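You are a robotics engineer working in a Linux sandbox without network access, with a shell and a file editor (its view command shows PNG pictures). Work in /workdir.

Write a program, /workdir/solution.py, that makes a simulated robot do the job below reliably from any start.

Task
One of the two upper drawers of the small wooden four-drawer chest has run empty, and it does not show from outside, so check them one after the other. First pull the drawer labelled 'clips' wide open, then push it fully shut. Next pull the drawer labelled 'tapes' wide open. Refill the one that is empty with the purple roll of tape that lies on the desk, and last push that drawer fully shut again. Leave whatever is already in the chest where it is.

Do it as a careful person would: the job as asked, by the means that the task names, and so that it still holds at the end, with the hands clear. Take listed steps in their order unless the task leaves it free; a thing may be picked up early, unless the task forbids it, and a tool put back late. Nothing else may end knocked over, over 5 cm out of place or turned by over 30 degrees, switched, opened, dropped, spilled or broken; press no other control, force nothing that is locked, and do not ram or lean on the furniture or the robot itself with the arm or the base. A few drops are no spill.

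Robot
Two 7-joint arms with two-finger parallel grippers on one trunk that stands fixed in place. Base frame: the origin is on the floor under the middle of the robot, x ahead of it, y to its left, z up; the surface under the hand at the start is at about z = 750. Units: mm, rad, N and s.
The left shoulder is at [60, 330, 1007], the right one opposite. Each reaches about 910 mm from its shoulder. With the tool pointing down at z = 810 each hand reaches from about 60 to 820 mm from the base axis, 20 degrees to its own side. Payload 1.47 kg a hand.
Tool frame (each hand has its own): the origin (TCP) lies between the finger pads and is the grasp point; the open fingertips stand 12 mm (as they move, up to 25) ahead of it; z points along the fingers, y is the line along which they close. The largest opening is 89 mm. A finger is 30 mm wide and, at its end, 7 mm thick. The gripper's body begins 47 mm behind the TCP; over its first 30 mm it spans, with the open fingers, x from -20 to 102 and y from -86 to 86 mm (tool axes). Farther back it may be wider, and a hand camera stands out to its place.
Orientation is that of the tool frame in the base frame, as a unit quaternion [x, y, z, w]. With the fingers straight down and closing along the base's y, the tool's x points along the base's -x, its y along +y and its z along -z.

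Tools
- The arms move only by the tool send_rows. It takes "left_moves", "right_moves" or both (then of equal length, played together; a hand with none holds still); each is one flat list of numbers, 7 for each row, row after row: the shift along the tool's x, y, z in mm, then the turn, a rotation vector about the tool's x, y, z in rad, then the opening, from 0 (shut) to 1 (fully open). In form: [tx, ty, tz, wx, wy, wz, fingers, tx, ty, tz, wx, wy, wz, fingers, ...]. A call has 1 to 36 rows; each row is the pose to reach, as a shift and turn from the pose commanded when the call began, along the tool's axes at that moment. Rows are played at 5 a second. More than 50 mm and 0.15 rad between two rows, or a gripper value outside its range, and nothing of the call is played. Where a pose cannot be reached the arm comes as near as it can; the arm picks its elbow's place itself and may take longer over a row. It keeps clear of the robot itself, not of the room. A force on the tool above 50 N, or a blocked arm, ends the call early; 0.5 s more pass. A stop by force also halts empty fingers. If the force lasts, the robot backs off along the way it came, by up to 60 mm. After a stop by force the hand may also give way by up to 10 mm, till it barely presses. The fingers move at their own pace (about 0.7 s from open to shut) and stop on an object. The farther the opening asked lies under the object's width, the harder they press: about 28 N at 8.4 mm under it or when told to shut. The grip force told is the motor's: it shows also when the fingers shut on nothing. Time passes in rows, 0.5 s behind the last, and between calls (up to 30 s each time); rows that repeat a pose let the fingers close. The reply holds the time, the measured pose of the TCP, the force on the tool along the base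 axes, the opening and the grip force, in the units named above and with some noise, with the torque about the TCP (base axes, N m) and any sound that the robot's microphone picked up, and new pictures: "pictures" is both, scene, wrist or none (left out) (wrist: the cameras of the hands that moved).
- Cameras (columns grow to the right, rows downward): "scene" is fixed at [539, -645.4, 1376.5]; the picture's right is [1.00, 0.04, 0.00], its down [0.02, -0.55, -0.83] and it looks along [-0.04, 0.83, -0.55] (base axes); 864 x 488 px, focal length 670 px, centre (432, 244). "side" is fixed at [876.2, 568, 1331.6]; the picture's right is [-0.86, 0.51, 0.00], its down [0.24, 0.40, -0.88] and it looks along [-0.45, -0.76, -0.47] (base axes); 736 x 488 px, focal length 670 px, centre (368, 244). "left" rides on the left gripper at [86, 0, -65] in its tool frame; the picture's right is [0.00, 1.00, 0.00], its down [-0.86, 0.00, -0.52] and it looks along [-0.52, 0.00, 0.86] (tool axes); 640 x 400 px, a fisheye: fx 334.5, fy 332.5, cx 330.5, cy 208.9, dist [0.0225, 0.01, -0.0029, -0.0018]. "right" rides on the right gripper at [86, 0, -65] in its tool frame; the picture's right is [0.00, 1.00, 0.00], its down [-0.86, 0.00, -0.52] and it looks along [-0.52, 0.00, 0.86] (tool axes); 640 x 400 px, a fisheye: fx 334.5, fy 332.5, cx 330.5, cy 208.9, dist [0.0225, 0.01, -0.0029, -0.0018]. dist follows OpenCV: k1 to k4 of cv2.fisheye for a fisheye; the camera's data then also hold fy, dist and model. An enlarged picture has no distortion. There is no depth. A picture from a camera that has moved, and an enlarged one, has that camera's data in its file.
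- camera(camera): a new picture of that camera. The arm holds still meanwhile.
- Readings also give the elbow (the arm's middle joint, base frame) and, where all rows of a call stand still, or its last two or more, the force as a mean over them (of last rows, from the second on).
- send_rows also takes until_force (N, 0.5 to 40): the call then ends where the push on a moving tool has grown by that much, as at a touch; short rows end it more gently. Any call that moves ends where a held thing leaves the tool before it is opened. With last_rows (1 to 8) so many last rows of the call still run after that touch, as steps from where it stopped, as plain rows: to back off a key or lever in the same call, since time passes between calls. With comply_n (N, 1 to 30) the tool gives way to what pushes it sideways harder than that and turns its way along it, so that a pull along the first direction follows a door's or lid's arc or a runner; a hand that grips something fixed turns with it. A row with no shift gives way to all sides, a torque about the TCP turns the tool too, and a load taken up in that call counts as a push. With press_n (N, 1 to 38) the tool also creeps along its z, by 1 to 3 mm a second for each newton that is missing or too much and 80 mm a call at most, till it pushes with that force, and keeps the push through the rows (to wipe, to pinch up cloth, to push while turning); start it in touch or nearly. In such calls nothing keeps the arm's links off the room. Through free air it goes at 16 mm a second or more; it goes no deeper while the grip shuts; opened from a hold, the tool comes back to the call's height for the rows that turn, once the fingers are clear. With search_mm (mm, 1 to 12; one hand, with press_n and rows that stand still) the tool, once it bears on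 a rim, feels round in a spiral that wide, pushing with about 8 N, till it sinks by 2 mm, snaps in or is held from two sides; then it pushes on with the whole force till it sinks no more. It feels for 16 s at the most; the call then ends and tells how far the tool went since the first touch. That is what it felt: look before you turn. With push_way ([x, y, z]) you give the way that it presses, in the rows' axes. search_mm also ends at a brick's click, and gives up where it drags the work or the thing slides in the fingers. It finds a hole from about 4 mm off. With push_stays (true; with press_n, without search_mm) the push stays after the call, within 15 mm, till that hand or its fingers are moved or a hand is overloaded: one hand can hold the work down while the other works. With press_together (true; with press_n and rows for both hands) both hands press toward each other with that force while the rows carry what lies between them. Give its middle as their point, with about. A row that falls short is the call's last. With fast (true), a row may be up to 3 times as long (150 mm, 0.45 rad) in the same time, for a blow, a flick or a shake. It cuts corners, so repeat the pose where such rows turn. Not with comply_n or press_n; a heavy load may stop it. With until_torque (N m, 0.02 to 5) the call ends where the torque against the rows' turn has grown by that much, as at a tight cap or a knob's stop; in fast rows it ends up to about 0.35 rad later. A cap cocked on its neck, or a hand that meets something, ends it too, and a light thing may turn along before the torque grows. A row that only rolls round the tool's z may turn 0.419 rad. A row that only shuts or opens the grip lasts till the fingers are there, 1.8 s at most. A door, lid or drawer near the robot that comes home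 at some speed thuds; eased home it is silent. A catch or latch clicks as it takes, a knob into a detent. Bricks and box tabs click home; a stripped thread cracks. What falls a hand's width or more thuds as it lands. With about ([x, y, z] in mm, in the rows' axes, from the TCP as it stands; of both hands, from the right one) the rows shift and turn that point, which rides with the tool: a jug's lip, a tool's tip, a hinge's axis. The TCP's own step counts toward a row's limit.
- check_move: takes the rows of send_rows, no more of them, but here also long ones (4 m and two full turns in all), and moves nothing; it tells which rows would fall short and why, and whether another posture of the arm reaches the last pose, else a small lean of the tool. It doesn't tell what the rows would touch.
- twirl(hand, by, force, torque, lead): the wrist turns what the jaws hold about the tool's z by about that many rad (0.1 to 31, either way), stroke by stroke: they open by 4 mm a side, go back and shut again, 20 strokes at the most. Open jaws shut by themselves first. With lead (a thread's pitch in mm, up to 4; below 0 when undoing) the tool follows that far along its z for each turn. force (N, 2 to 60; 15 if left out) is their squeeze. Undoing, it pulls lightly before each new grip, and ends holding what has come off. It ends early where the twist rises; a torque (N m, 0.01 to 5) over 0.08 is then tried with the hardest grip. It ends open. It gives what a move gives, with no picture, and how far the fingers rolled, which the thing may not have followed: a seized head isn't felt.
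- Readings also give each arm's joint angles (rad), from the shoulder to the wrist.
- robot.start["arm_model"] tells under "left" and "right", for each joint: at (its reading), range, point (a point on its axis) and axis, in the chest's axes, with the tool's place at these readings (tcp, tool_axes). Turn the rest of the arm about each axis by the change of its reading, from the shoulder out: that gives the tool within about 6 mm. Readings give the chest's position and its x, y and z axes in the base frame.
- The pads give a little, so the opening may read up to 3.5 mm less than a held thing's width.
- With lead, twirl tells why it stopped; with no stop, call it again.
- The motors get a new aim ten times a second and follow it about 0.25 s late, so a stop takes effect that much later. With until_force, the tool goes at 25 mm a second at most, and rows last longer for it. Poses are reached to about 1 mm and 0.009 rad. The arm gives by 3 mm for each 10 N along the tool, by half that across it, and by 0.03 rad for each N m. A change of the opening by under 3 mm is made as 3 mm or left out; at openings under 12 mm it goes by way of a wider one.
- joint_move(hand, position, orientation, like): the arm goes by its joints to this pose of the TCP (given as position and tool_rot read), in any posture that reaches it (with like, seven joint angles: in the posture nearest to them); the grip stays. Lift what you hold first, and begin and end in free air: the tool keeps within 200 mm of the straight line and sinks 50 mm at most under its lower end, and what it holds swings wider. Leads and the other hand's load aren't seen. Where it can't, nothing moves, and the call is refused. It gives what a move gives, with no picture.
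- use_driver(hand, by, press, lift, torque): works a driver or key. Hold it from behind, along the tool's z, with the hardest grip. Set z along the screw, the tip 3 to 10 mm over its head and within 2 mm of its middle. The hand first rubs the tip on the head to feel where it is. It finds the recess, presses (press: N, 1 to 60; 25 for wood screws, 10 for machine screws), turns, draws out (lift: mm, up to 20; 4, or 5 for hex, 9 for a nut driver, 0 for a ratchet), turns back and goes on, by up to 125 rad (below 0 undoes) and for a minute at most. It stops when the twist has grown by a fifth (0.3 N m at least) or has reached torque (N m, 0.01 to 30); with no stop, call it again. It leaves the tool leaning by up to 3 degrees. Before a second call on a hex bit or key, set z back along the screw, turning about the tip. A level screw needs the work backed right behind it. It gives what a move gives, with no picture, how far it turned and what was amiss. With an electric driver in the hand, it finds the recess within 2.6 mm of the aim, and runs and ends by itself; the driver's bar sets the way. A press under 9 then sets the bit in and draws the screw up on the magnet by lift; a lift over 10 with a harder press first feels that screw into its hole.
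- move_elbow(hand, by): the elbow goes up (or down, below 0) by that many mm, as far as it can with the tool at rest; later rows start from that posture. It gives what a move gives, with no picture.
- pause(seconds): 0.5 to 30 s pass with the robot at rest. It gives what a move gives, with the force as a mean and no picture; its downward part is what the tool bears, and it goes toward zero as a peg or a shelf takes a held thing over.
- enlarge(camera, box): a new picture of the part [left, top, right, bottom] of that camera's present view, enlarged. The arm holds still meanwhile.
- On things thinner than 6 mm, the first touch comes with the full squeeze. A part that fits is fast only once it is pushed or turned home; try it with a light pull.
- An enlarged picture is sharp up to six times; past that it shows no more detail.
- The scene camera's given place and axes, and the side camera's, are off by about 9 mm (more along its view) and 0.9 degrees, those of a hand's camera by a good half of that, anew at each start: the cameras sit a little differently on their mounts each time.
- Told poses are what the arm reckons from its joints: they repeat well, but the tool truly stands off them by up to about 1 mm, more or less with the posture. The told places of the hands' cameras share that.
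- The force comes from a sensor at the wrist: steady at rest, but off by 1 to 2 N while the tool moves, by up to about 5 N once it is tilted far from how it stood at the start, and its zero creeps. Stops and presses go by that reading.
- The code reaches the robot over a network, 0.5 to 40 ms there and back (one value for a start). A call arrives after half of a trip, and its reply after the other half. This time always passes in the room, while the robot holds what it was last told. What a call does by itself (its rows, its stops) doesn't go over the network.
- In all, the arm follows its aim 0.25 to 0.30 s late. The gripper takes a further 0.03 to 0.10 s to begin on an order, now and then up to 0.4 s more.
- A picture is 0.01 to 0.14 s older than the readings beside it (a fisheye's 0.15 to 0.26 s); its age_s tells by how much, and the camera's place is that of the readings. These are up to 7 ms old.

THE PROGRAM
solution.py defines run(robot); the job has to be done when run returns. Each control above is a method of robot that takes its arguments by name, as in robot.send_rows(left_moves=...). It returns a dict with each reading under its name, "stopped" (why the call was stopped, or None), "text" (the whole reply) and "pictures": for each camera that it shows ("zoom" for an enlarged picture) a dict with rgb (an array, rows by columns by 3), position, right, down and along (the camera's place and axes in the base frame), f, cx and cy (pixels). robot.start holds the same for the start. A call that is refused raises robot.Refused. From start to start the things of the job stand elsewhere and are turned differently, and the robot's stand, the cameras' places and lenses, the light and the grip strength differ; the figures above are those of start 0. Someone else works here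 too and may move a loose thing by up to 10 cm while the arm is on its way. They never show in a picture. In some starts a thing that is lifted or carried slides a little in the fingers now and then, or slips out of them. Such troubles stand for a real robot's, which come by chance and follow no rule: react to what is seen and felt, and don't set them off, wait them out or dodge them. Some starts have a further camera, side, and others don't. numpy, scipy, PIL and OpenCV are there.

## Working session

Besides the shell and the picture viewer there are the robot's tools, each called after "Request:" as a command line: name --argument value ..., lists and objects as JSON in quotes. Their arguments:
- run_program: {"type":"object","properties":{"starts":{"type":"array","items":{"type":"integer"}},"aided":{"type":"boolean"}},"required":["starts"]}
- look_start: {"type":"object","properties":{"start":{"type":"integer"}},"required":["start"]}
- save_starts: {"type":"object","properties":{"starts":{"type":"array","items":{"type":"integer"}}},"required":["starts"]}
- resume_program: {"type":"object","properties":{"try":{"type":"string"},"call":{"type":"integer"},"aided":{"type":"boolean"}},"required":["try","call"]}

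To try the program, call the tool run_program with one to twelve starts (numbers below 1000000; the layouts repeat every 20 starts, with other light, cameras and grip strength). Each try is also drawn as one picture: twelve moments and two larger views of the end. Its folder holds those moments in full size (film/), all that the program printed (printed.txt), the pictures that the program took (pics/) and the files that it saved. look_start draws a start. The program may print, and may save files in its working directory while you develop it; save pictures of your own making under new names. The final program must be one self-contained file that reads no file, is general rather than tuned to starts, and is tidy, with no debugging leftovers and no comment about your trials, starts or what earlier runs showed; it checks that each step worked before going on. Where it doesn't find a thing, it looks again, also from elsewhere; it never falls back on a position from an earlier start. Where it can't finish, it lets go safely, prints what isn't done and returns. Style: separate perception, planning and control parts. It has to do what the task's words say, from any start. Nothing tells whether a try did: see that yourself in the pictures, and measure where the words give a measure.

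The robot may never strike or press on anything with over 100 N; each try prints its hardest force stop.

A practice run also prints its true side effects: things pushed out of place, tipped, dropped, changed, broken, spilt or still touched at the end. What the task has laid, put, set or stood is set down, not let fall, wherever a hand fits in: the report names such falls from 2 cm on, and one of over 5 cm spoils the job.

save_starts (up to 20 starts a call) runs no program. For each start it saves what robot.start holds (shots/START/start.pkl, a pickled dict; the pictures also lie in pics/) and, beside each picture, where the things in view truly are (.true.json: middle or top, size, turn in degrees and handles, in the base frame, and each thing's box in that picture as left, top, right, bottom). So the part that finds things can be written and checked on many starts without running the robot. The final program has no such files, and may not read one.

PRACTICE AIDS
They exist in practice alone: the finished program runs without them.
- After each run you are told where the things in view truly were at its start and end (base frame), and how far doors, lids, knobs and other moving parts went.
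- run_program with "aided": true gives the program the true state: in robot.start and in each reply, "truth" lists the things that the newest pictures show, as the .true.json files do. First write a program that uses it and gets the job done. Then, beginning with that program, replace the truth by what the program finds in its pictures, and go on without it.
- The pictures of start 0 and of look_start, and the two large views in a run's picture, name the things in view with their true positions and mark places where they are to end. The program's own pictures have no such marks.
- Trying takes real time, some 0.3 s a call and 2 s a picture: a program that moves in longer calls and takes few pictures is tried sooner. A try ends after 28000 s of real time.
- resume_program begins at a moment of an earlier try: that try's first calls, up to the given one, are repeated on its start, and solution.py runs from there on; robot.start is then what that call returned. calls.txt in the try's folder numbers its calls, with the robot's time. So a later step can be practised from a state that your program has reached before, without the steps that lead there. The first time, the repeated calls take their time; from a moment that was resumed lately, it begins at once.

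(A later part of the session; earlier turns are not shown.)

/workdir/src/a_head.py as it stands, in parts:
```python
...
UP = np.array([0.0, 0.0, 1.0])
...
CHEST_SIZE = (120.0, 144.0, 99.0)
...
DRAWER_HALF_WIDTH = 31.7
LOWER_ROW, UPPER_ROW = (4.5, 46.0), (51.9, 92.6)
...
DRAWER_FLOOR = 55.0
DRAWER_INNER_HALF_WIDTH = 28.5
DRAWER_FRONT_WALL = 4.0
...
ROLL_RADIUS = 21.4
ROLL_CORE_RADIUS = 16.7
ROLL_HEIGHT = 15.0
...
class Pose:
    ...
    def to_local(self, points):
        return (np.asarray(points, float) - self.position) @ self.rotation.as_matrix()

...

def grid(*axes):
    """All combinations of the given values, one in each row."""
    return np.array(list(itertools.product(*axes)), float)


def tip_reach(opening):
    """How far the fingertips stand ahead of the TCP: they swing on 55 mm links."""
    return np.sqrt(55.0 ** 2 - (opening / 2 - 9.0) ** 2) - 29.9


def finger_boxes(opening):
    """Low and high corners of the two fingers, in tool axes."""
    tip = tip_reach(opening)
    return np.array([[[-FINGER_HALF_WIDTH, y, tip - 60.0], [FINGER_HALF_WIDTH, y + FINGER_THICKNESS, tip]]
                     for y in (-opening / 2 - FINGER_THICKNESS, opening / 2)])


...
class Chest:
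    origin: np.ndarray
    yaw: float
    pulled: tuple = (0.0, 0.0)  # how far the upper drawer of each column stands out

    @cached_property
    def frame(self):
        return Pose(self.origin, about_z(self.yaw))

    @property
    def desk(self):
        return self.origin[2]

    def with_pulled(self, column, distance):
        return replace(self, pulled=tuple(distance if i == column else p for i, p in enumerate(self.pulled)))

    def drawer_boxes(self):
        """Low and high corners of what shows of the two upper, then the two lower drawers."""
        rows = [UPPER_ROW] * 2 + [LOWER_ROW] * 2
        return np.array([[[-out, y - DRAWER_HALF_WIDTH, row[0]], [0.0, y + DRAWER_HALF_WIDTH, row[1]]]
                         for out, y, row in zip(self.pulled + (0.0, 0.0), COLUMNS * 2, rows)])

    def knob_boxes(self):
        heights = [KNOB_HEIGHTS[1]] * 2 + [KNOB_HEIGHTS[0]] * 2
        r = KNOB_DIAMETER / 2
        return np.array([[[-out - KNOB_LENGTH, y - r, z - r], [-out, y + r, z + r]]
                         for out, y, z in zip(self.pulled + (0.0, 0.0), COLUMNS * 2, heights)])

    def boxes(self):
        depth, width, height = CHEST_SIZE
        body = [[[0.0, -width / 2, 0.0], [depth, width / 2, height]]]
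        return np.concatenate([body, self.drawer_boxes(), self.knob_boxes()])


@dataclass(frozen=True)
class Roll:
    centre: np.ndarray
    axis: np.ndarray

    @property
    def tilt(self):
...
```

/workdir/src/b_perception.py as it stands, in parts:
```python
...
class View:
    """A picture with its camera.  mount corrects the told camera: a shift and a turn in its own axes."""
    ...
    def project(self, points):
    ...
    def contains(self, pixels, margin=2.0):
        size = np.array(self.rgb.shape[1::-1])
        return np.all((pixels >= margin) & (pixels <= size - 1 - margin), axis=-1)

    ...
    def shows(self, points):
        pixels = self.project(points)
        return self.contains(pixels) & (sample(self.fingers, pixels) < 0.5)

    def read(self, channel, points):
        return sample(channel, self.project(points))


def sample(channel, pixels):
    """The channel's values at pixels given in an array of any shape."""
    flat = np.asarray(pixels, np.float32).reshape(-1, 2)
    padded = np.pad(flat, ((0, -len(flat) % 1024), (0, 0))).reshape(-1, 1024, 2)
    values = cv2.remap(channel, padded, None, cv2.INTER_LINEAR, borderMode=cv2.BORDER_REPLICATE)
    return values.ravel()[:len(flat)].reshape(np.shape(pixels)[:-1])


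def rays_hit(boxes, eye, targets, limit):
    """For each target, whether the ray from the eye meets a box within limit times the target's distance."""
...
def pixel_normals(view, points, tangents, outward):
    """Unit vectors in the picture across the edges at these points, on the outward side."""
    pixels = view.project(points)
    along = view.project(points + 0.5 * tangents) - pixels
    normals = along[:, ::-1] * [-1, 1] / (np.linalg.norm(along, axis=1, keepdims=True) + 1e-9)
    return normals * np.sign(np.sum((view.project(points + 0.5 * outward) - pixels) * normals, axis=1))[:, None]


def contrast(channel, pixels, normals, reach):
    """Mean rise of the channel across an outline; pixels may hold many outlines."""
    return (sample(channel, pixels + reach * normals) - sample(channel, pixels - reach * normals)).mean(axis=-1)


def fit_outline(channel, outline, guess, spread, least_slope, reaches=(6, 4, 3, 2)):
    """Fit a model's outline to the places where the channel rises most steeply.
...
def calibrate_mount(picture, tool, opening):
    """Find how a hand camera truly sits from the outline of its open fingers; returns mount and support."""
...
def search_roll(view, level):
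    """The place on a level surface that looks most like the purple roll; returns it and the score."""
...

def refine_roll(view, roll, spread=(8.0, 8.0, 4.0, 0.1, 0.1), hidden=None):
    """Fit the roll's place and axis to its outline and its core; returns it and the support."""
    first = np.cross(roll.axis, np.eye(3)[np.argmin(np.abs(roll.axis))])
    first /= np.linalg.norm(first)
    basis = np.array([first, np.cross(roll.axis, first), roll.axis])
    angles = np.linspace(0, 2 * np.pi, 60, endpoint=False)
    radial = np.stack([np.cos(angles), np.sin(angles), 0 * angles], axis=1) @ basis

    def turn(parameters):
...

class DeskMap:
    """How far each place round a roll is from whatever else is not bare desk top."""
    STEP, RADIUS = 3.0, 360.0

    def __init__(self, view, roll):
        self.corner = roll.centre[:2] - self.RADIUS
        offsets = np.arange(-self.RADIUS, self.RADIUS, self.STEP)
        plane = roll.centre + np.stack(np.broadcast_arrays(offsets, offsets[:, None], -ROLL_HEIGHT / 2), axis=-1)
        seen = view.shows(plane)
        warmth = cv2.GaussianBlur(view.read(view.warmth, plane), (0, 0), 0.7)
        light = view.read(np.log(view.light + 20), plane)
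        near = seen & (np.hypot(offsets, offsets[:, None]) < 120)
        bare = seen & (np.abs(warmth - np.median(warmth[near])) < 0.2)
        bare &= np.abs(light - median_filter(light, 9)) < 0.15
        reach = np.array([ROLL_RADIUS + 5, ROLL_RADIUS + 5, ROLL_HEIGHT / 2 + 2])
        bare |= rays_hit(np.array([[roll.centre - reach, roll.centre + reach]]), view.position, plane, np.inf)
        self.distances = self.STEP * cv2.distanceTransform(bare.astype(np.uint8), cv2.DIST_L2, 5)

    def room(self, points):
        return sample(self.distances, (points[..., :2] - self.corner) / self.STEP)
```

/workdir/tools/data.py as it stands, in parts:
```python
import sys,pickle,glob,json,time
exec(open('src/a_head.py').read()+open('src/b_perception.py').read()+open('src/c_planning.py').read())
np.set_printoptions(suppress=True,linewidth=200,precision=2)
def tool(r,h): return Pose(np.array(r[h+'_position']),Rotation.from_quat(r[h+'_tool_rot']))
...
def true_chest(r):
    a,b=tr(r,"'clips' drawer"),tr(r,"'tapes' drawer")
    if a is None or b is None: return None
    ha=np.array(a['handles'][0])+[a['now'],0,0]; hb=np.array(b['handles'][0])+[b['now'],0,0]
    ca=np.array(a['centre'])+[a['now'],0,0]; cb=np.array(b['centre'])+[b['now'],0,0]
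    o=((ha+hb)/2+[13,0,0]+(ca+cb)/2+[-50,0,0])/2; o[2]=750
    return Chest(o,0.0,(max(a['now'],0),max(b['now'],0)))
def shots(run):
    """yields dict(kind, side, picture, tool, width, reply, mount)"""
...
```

View /workdir/m.png

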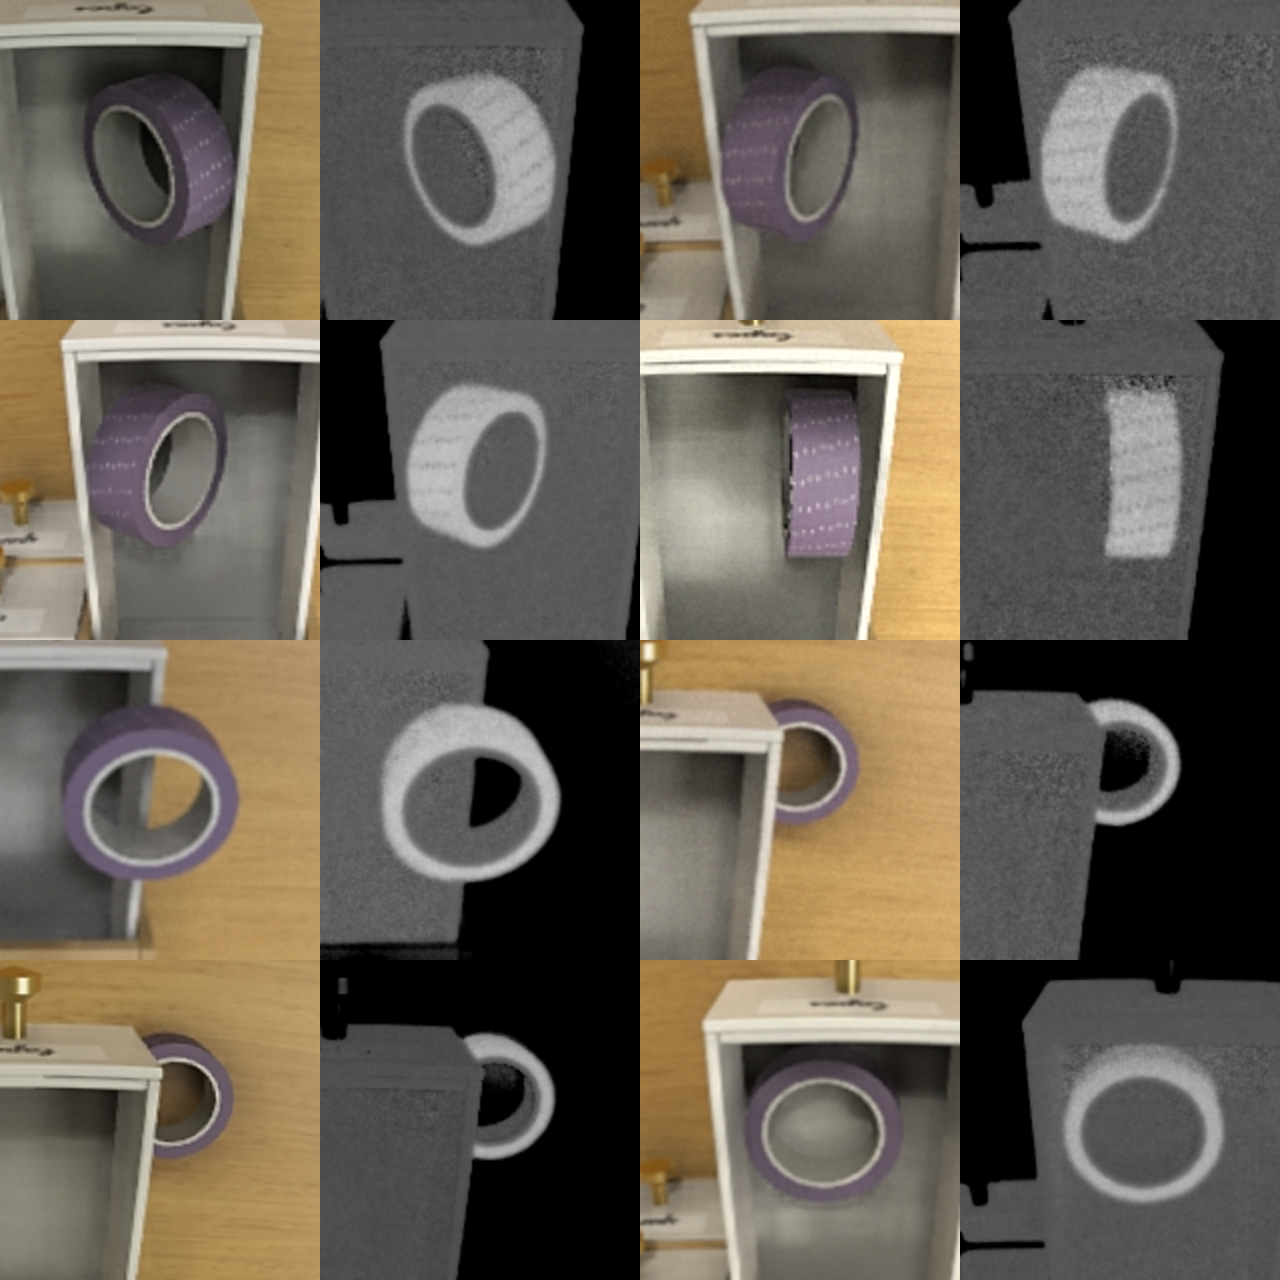

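```bash
cd /workdir && cp -r src src_v1 && python3 - <<'E'
import re
a=open('src/a_head.py').read()
a=a.replace('''    def boxes(self):
        depth, width, height = CHEST_SIZE
        body = [[[0.0, -width / 2, 0.0], [depth, width / 2, height]]]
        return np.concatenate([body, self.drawer_boxes(), self.knob_boxes()])
''','''    def boxes(self):
        """All that is solid: the body, the knobs, and the front, floor and sides of the upper drawers."""
        depth, width, height = CHEST_SIZE
        boxes = [[[0.0, -width / 2, 0.0], [depth, width / 2, height]], *self.knob_boxes()]
        wall = DRAWER_HALF_WIDTH - DRAWER_INNER_HALF_WIDTH
        for (x, right, bottom), (_, left, top) in self.drawer_boxes()[:2]:
            boxes += [[[x, right, bottom], [x + DRAWER_FRONT_WALL, left, top]],
                      [[x, right, bottom], [0.0, left, DRAWER_FLOOR]],
                      [[x, right, bottom], [0.0, right + wall, top]],
                      [[x, left - wall, bottom], [0.0, left, top]]]
        return np.array(boxes)
''')
a=a.replace('''    @property
    def tilt(self):
''','''    @property
    def basis(self):
        """Two directions across the axis, then the axis."""
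        first = np.cross(self.axis, np.eye(3)[np.argmin(np.abs(self.axis))])
        first /= np.linalg.norm(first)
        return np.array([first, np.cross(self.axis, first), self.axis])

    @property
    def radial(self):
        """Directions from the axis, all the way round."""
        angles = np.linspace(0, 2 * np.pi, 60, endpoint=False)
        return np.stack([np.cos(angles), np.sin(angles)], axis=1) @ self.basis[:2]

    @property
    def tilt(self):
''')
a=a.replace('''def grid(*axes):
    """All combinations of the given values, one in each row."""
    return np.array(list(itertools.product(*axes)), float)
''','''def grid(*axes):
    """All combinations of the given values, one in each row."""
    return np.array(list(itertools.product(*axes)), float)


def raster(x, y, z):
    """An array of points from coordinates that broadcast against each other."""
    return np.stack(np.broadcast_arrays(x, y, z), axis=-1)
''')
open('src/a_head.py','w').write(a)

b=open('src/b_perception.py').read()
b=re.sub(r'np\.stack\(np\.broadcast_arrays\((.*?)\), axis=-1\)',r'raster(\1)',b)
b=b.replace('''    def read(self, channel, points):
        return sample(channel, self.project(points))
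''','''    def read(self, channel, points):
        return sample(channel, self.project(points))

    def behind(self, boxes, frame, points):
        """Which points are hidden by boxes that are given in this frame."""
        return rays_hit(boxes, frame.to_local(self.position), frame.to_local(points), 0.99)

    def onto_level(self, points, height):
        """Where the lines of sight through these points meet a level plane."""
        sight = points - self.position
        return self.position + sight * (height - self.position[2]) / sight[..., 2:]
''')
old=b[b.index('def refine_roll('):b.index('class DeskMap')]
new='''def match_roll(view, chest, near, level):
    """The roll that rests on this level, tilted in any way, and best covers the purple seen toward a point.

    Returns it and how well the two overlap (0 to 1).
    """
    middle = view.onto_level(near, level + ROLL_HEIGHT)
    offsets = np.arange(-60.0, 61.0)
    plane = middle + raster(offsets, offsets[:, None], 0.0)
    purple = view.read(view.purple, plane) > 0.06
    seen = view.shows(plane) & ~view.behind(chest.boxes(), chest.frame, plane)
    leanings = grid(np.radians([25, 45, 60, 75, 90]), np.radians(np.arange(0, 360, 15)))
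    best = (Roll(middle, UP), 0.0)
    for axis in [UP, *Rotation.from_euler("yz", leanings).apply(UP)]:
        roll = Roll(view.onto_level(near, level - Roll(np.zeros(3), axis).lowest), axis)
        top = np.sign((view.position - roll.centre) @ axis) * ROLL_HEIGHT / 2 * axis
        wall = ROLL_RADIUS * roll.radial
        shape = np.zeros((91, 91), np.float32)
        for points, value in ((np.r_[wall + top, wall - top], 1.0), (ROLL_CORE_RADIUS * roll.radial + top, 0.0)):
            corners = (view.onto_level(roll.centre + points, middle[2]) - middle)[:, :2] + len(shape) // 2
            cv2.fillConvexPoly(shape, cv2.convexHull(np.rint(corners).astype(np.int32)), value)
        hit, missed = (cv2.filter2D(np.float32(seen & mask), -1, shape, borderType=cv2.BORDER_CONSTANT)
                       for mask in (purple, ~purple))
        overlap = hit / (missed + purple.sum() + 1.0)
        i, j = np.unravel_index(overlap.argmax(), overlap.shape)
        if overlap[i, j] > best[1]:
            best = Roll(roll.centre + plane[i, j] - middle, axis), float(overlap[i, j])
    return best


def refine_roll(view, roll, hidden, spread=(8.0, 8.0, 4.0, 0.1, 0.1)):
    """Fit the roll's place and axis to what shows of its outline and its core; returns it and the support."""
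    basis, radial = roll.basis, roll.radial

    def turn(parameters):
        return Rotation.from_rotvec(parameters[3:] @ basis[:2])

    def outline(parameters):
        eye = turn(parameters).inv().apply(view.position - parameters[:3])
        top = np.sign(eye @ roll.axis) * ROLL_HEIGHT / 2 * roll.axis
        wall_shows = radial @ eye > ROLL_RADIUS
        rim = ROLL_RADIUS * radial + np.where(wall_shows[:, None], -top, top)
        local = np.concatenate([rim, ROLL_CORE_RADIUS * radial + top])
        inward = turn(parameters).apply(np.concatenate([-radial, radial]))
        points = parameters[:3] + turn(parameters).apply(local)
        normals = pixel_normals(view, points, np.cross(inward, turn(parameters).apply(roll.axis)), inward)
        keep = view.contains(view.project(points), 4.0) & ~hidden(points)
        return lambda trial: view.project(trial[:3] + turn(trial).apply(local[keep])), normals[keep]

    guess = np.r_[roll.centre, 0, 0]
    locate, normals = outline(guess)
    if len(normals) < 12:
        return roll, 0.0
    shifts = grid(*[np.arange(-12, 12.1, 1.0)] * 2) @ view.axes[:, :2].T
    scores = contrast(view.purple, np.array([locate(guess + np.r_[shift, 0, 0]) for shift in shifts]), normals, 3.0)
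    guess[:3] += shifts[scores.argmax()]
    parameters, support = fit_outline(view.purple, outline, guess, np.array(spread), least_slope=0.012)
    return Roll(parameters[:3], turn(parameters).apply(roll.axis)), support


def find_roll(view, chest):
    """The roll in a close view, on the desk, in an open drawer or on its rim; returns it and the support."""
    levels = chest.desk + np.array([0.0, DRAWER_FLOOR, UPPER_ROW[1]])
    near, score = best_of(search_roll(view, level) for level in levels)
    if score < 0.15:
        return None, 0.0
    roll, overlap = best_of(match_roll(view, chest, near.centre, level) for level in levels)
    roll, support = refine_roll(view, roll, lambda points: view.behind(chest.boxes(), chest.frame, points))
    return roll, support, overlap, score


def see_roll_by_fingers(view, roll, tool, opening, spread=(8.0, 8.0, 4.0, 0.1, 0.1)):
    """refine_roll for a roll that stands between the fingers, which hide a part of it."""
    boxes = finger_boxes(opening) + np.array([[-1.0], [1.0]])
    eye = tool.to_local(view.position)
    return refine_roll(view, roll, lambda points: rays_hit(boxes, eye, tool.to_local(points), np.inf), spread)


'''
b=b.replace(old,new)
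b=b.replace('''def sample(channel, pixels):''','''def best_of(findings):
    """Of pairs of a thing and its score, the one with the highest score."""
    return max(findings, key=lambda finding: finding[1])


def sample(channel, pixels):''')
open('src/b_perception.py','w').write(b)
E
cat > tools/fr.py <<'E'
exec(open('tools/data.py').read())
for run in sys.argv[1:]:
    S=shots(run); mounts={}
    chest=None
    for sh in S:
        if sh['kind']=='enlarge': continue
        if sh['width']>87 and mounts.get(sh['side'],(0,0))[1]<0.85:
            m,s=calibrate_mount(sh['picture'],sh['tool'],sh['width'])
            if s>mounts.get(sh['side'],(0,0.5))[1]: mounts[sh['side']]=(m,s)
        c=true_chest(sh['reply'])
        if c is not None: chest=c
        if sh['kind']=='start' or sh['width']<87 or chest is None: continue
        names=[f[0] for f in sh['fns']]
        if not ('search_roll' in names or (sh is S[-1] and '011' in run)): continue
        t=[t for t in sh['reply'].get('truth',[]) if t['name'].startswith('plum')]
        v=View(sh['picture'],mounts[sh['side']][0]); t0=time.time(); out=find_roll(v,chest)
        if out[0] is None: print(run,'none',t); continue
        print(run[5:],(t[0]['centre'],t[0].get('tilt'),out[0].centre-t[0]['centre']) if t else ('?',out[0].centre),'tilt %.0f'%np.degrees(out[0].tilt),np.array(out[1:]),'%.1fs'%(time.time()-t0))
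E
python3 tools/fr.py runs/011_start{21,40,81,82,42,22,62,41} runs/010_start{12,9,1,2}
```

```text
011_start21 ([464.0, 154.0, 758.0], 0, array([0.42, 0.17, 0.72])) tilt 2 [0.97 0.77 0.62] 1.9s
011_start21 ([652.0, -62.0, 827.0], 51, array([-0.24,  0.24,  1.14])) tilt 52 [0.97 0.73 0.53] 1.8s
011_start40 ([445.0, 101.0, 758.0], 0, array([-0.82,  0.02,  1.19])) tilt 6 [0.85 0.73 0.64] 1.9s
011_start40 ([423.0, 29.0, 758.0], 0, array([0.61, 1.06, 0.28])) tilt 9 [0.92 0.7  0.65] 1.8s
011_start40 ([423.0, 29.0, 758.0], 0, array([-0.61,  0.58,  1.25])) tilt 6 [0.85 0.72 0.64] 1.8s
011_start40 ([652.0, -84.0, 828.0], 116, array([ 0.67,  0.32, -2.  ])) tilt 63 [0.96 0.71 0.54] 1.7s
011_start81 ([464.0, 154.0, 758.0], 0, array([ 0.66, -0.65,  2.85])) tilt 7 [0.87 0.78 0.72] 1.8s
011_start81 ([651.0, -81.0, 827.0], 125, array([ 0.75, -0.82, -0.42])) tilt 55 [0.98 0.8  0.62] 1.8s
011_start82 ([381.0, 113.0, 758.0], 0, array([-0.69, -0.  , -0.17])) tilt 1 [0.95 0.72 0.62] 1.9s
011_start82 ([597.0, -55.0, 827.0], 90, array([-0.36,  0.9 ,  1.37])) tilt 87 [0.53 0.89 0.49] 1.8s
011_start42 ([381.0, 113.0, 758.0], 0, array([-1.49, -0.49,  1.23])) tilt 2 [0.99 0.75 0.72] 1.8s
011_start42 ([596.0, -42.0, 850.0], 0, array([-0.29, -0.41,  0.48])) tilt 1 [0.97 0.77 0.73] 1.8s
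011_start22 ([381.0, 113.0, 758.0], 0, array([ 0.1 , -0.21,  1.27])) tilt 7 [0.85 0.73 0.7 ] 2.0s
011_start22 ([593.0, -17.0, 758.0], 180, array([-0.21, -1.31,  2.22])) tilt 2 [1.   0.77 0.42] 1.9s
011_start62 ([381.0, 113.0, 758.0], 0, array([ 0.45, -0.72,  0.97])) tilt 5 [0.88 0.73 0.61] 2.2s
011_start62 ([443.0, 94.0, 758.0], 0, array([-0.57, -0.58,  1.59])) tilt 4 [0.9  0.74 0.57] 2.0s
011_start62 ([443.0, 94.0, 758.0], 0, array([ 0.71, -0.22, -0.62])) tilt 2 [0.91 0.72 0.61] 1.9s
011_start62 ([595.0, -16.0, 758.0], 180, array([ 0.11, -0.67, -0.51])) tilt 2 [0.97 0.76 0.36] 1.7s
011_start41 ([464.0, 154.0, 758.0], 0, array([-0.25,  2.65,  2.28])) tilt 6 [0.87 0.76 0.64] 2.5s
011_start41 ([650.0, -77.0, 813.0], 180, array([1.02, 1.53, 0.5 ])) tilt 1 [0.97 0.71 0.61] 2.4s
010_start12 ([430.0, 303.0, 758.0], 0, array([-1.05, -0.49,  0.67])) tilt 6 [0.91 0.74 0.69] 1.8s
010_start12 ([422.0, 282.0, 758.0], 0, array([ 2.01,  0.78, -1.54])) tilt 3 [0.93 0.75 0.68] 1.7s
010_start12 ([422.0, 282.0, 758.0], 0, array([-0.82, -0.53,  0.53])) tilt 6 [0.92 0.72 0.7 ] 1.6s
010_start12 ([363.0, 241.0, 758.0], 0, array([-0.42,  0.35, -0.31])) tilt 9 [0.93 0.73 0.71] 1.6s
010_start12 ([363.0, 241.0, 758.0], 0, array([0.86, 0.01, 0.31])) tilt 2 [0.96 0.76 0.71] 1.6s
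010_start12 ([608.0, -72.0, 813.0], 0, array([ 0.84,  0.2 , -0.39])) tilt 1 [0.96 0.76 0.67] 1.5s
010_start9 ([448.0, 284.0, 758.0], 0, array([0.04, 0.7 , 0.94])) tilt 7 [0.9  0.73 0.73] 1.6s
010_start9 ([387.0, 186.0, 758.0], 0, array([ 0.14, -0.73, -0.65])) tilt 1 [0.99 0.72 0.75] 1.6s
010_start9 ([505.0, 48.0, 758.0], 0, array([275.76, 186.69,   5.68])) tilt 45 [0.2  0.33 0.21] 1.8s
010_start9 ([505.0, 48.0, 758.0], 0, array([-3.19,  0.85,  1.51])) tilt 3 [0.95 0.75 0.74] 1.8s
010_start9 ([505.0, 48.0, 758.0], 0, array([-1.38, -0.48,  0.38])) tilt 6 [0.87 0.72 0.75] 1.6s
010_start9 ([608.0, -71.0, 813.0], 0, array([-0.86,  0.46, -0.63])) tilt 0 [0.97 0.79 0.75] 1.7s
010_start1 ([464.0, 154.0, 758.0], 0, array([ 0.67, -0.65,  1.76])) tilt 4 [0.82 0.74 0.62] 1.9s
010_start1 ([661.0, -75.0, 813.0], 0, array([ 1.51, -0.11, -1.2 ])) tilt 2 [0.88 0.74 0.56] 1.8s
010_start2 ([381.0, 113.0, 758.0], 0, array([-1.03,  0.15,  2.  ])) tilt 6 [0.85 0.73 0.66] 1.6s
010_start2 ([608.0, -73.0, 813.0], 0, array([ 0.45,  1.08, -0.51])) tilt 2 [0.93 0.75 0.62] 1.7s
```

```bash
cd /workdir && sed -i 's/np.radians(\[25, 45, 60, 75, 90\])/np.radians([42, 58, 74, 90])/' src/b_perception.py && python3 tools/fr.py runs/011_start{21,40,81,82,42,22,62,41} runs/010_start{12,9} | cut -c1-130
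```

```text
011_start21 ([464.0, 154.0, 758.0], 0, array([0.42, 0.17, 0.72])) tilt 2 [0.97 0.77 0.62] 1.6s
011_start21 ([652.0, -62.0, 827.0], 51, array([-0.29,  0.24,  1.24])) tilt 52 [0.97 0.76 0.53] 1.5s
011_start40 ([445.0, 101.0, 758.0], 0, array([-0.82,  0.02,  1.19])) tilt 6 [0.85 0.73 0.64] 1.6s
011_start40 ([423.0, 29.0, 758.0], 0, array([0.61, 1.06, 0.28])) tilt 9 [0.92 0.7  0.65] 1.4s
011_start40 ([423.0, 29.0, 758.0], 0, array([-0.61,  0.58,  1.25])) tilt 6 [0.85 0.72 0.64] 1.5s
011_start40 ([652.0, -84.0, 828.0], 116, array([ 0.65,  0.31, -1.97])) tilt 63 [0.97 0.69 0.54] 1.5s
011_start81 ([464.0, 154.0, 758.0], 0, array([ 0.66, -0.65,  2.85])) tilt 7 [0.87 0.78 0.72] 1.6s
011_start81 ([651.0, -81.0, 827.0], 125, array([ 0.75, -0.82, -0.45])) tilt 55 [0.98 0.83 0.62] 1.5s
011_start82 ([381.0, 113.0, 758.0], 0, array([-0.69, -0.  , -0.17])) tilt 1 [0.95 0.72 0.62] 1.5s
011_start82 ([597.0, -55.0, 827.0], 90, array([-0.36,  0.9 ,  1.37])) tilt 87 [0.53 0.89 0.49] 1.5s
011_start42 ([381.0, 113.0, 758.0], 0, array([-1.49, -0.49,  1.23])) tilt 2 [0.99 0.75 0.72] 1.4s
011_start42 ([596.0, -42.0, 850.0], 0, array([-0.29, -0.41,  0.48])) tilt 1 [0.97 0.77 0.73] 1.5s
011_start22 ([381.0, 113.0, 758.0], 0, array([ 0.1 , -0.21,  1.27])) tilt 7 [0.85 0.73 0.7 ] 1.5s
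011_start22 ([593.0, -17.0, 758.0], 180, array([-0.21, -1.31,  2.22])) tilt 2 [1.   0.77 0.42] 1.5s
011_start62 ([381.0, 113.0, 758.0], 0, array([ 0.45, -0.72,  0.97])) tilt 5 [0.88 0.73 0.61] 1.5s
011_start62 ([443.0, 94.0, 758.0], 0, array([-0.57, -0.58,  1.59])) tilt 4 [0.9  0.74 0.57] 1.7s
011_start62 ([443.0, 94.0, 758.0], 0, array([ 0.71, -0.22, -0.62])) tilt 2 [0.91 0.72 0.61] 1.6s
011_start62 ([595.0, -16.0, 758.0], 180, array([ 0.11, -0.67, -0.51])) tilt 2 [0.97 0.76 0.36] 1.5s
011_start41 ([464.0, 154.0, 758.0], 0, array([-0.25,  2.65,  2.28])) tilt 6 [0.87 0.76 0.64] 1.3s
011_start41 ([650.0, -77.0, 813.0], 180, array([1.02, 1.53, 0.5 ])) tilt 1 [0.97 0.71 0.61] 1.5s
010_start12 ([430.0, 303.0, 758.0], 0, array([-1.05, -0.49,  0.67])) tilt 6 [0.91 0.74 0.69] 1.5s
010_start12 ([422.0, 282.0, 758.0], 0, array([ 2.01,  0.78, -1.54])) tilt 3 [0.93 0.75 0.68] 1.4s
010_start12 ([422.0, 282.0, 758.0], 0, array([-0.82, -0.53,  0.53])) tilt 6 [0.92 0.72 0.7 ] 1.2s
010_start12 ([363.0, 241.0, 758.0], 0, array([-0.42,  0.35, -0.31])) tilt 9 [0.93 0.73 0.71] 1.4s
010_start12 ([363.0, 241.0, 758.0], 0, array([0.86, 0.01, 0.31])) tilt 2 [0.96 0.76 0.71] 1.4s
010_start12 ([608.0, -72.0, 813.0], 0, array([ 0.84,  0.2 , -0.39])) tilt 1 [0.96 0.76 0.67] 1.6s
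010_start9 ([448.0, 284.0, 758.0], 0, array([0.04, 0.7 , 0.94])) tilt 7 [0.9  0.73 0.73] 1.4s
010_start9 ([387.0, 186.0, 758.0], 0, array([ 0.14, -0.73, -0.65])) tilt 1 [0.99 0.72 0.75] 1.6s
010_start9 ([505.0, 48.0, 758.0], 0, array([275.35, 185.31,   5.83])) tilt 43 [0.2  0.34 0.21] 1.5s
010_start9 ([505.0, 48.0, 758.0], 0, array([-3.19,  0.85,  1.51])) tilt 3 [0.95 0.75 0.74] 1.5s
010_start9 ([505.0, 48.0, 758.0], 0, array([-1.38, -0.48,  0.38])) tilt 6 [0.87 0.72 0.75] 1.5s
010_start9 ([608.0, -71.0, 813.0], 0, array([-0.86,  0.46, -0.63])) tilt 0 [0.97 0.79 0.75] 1.5s
```

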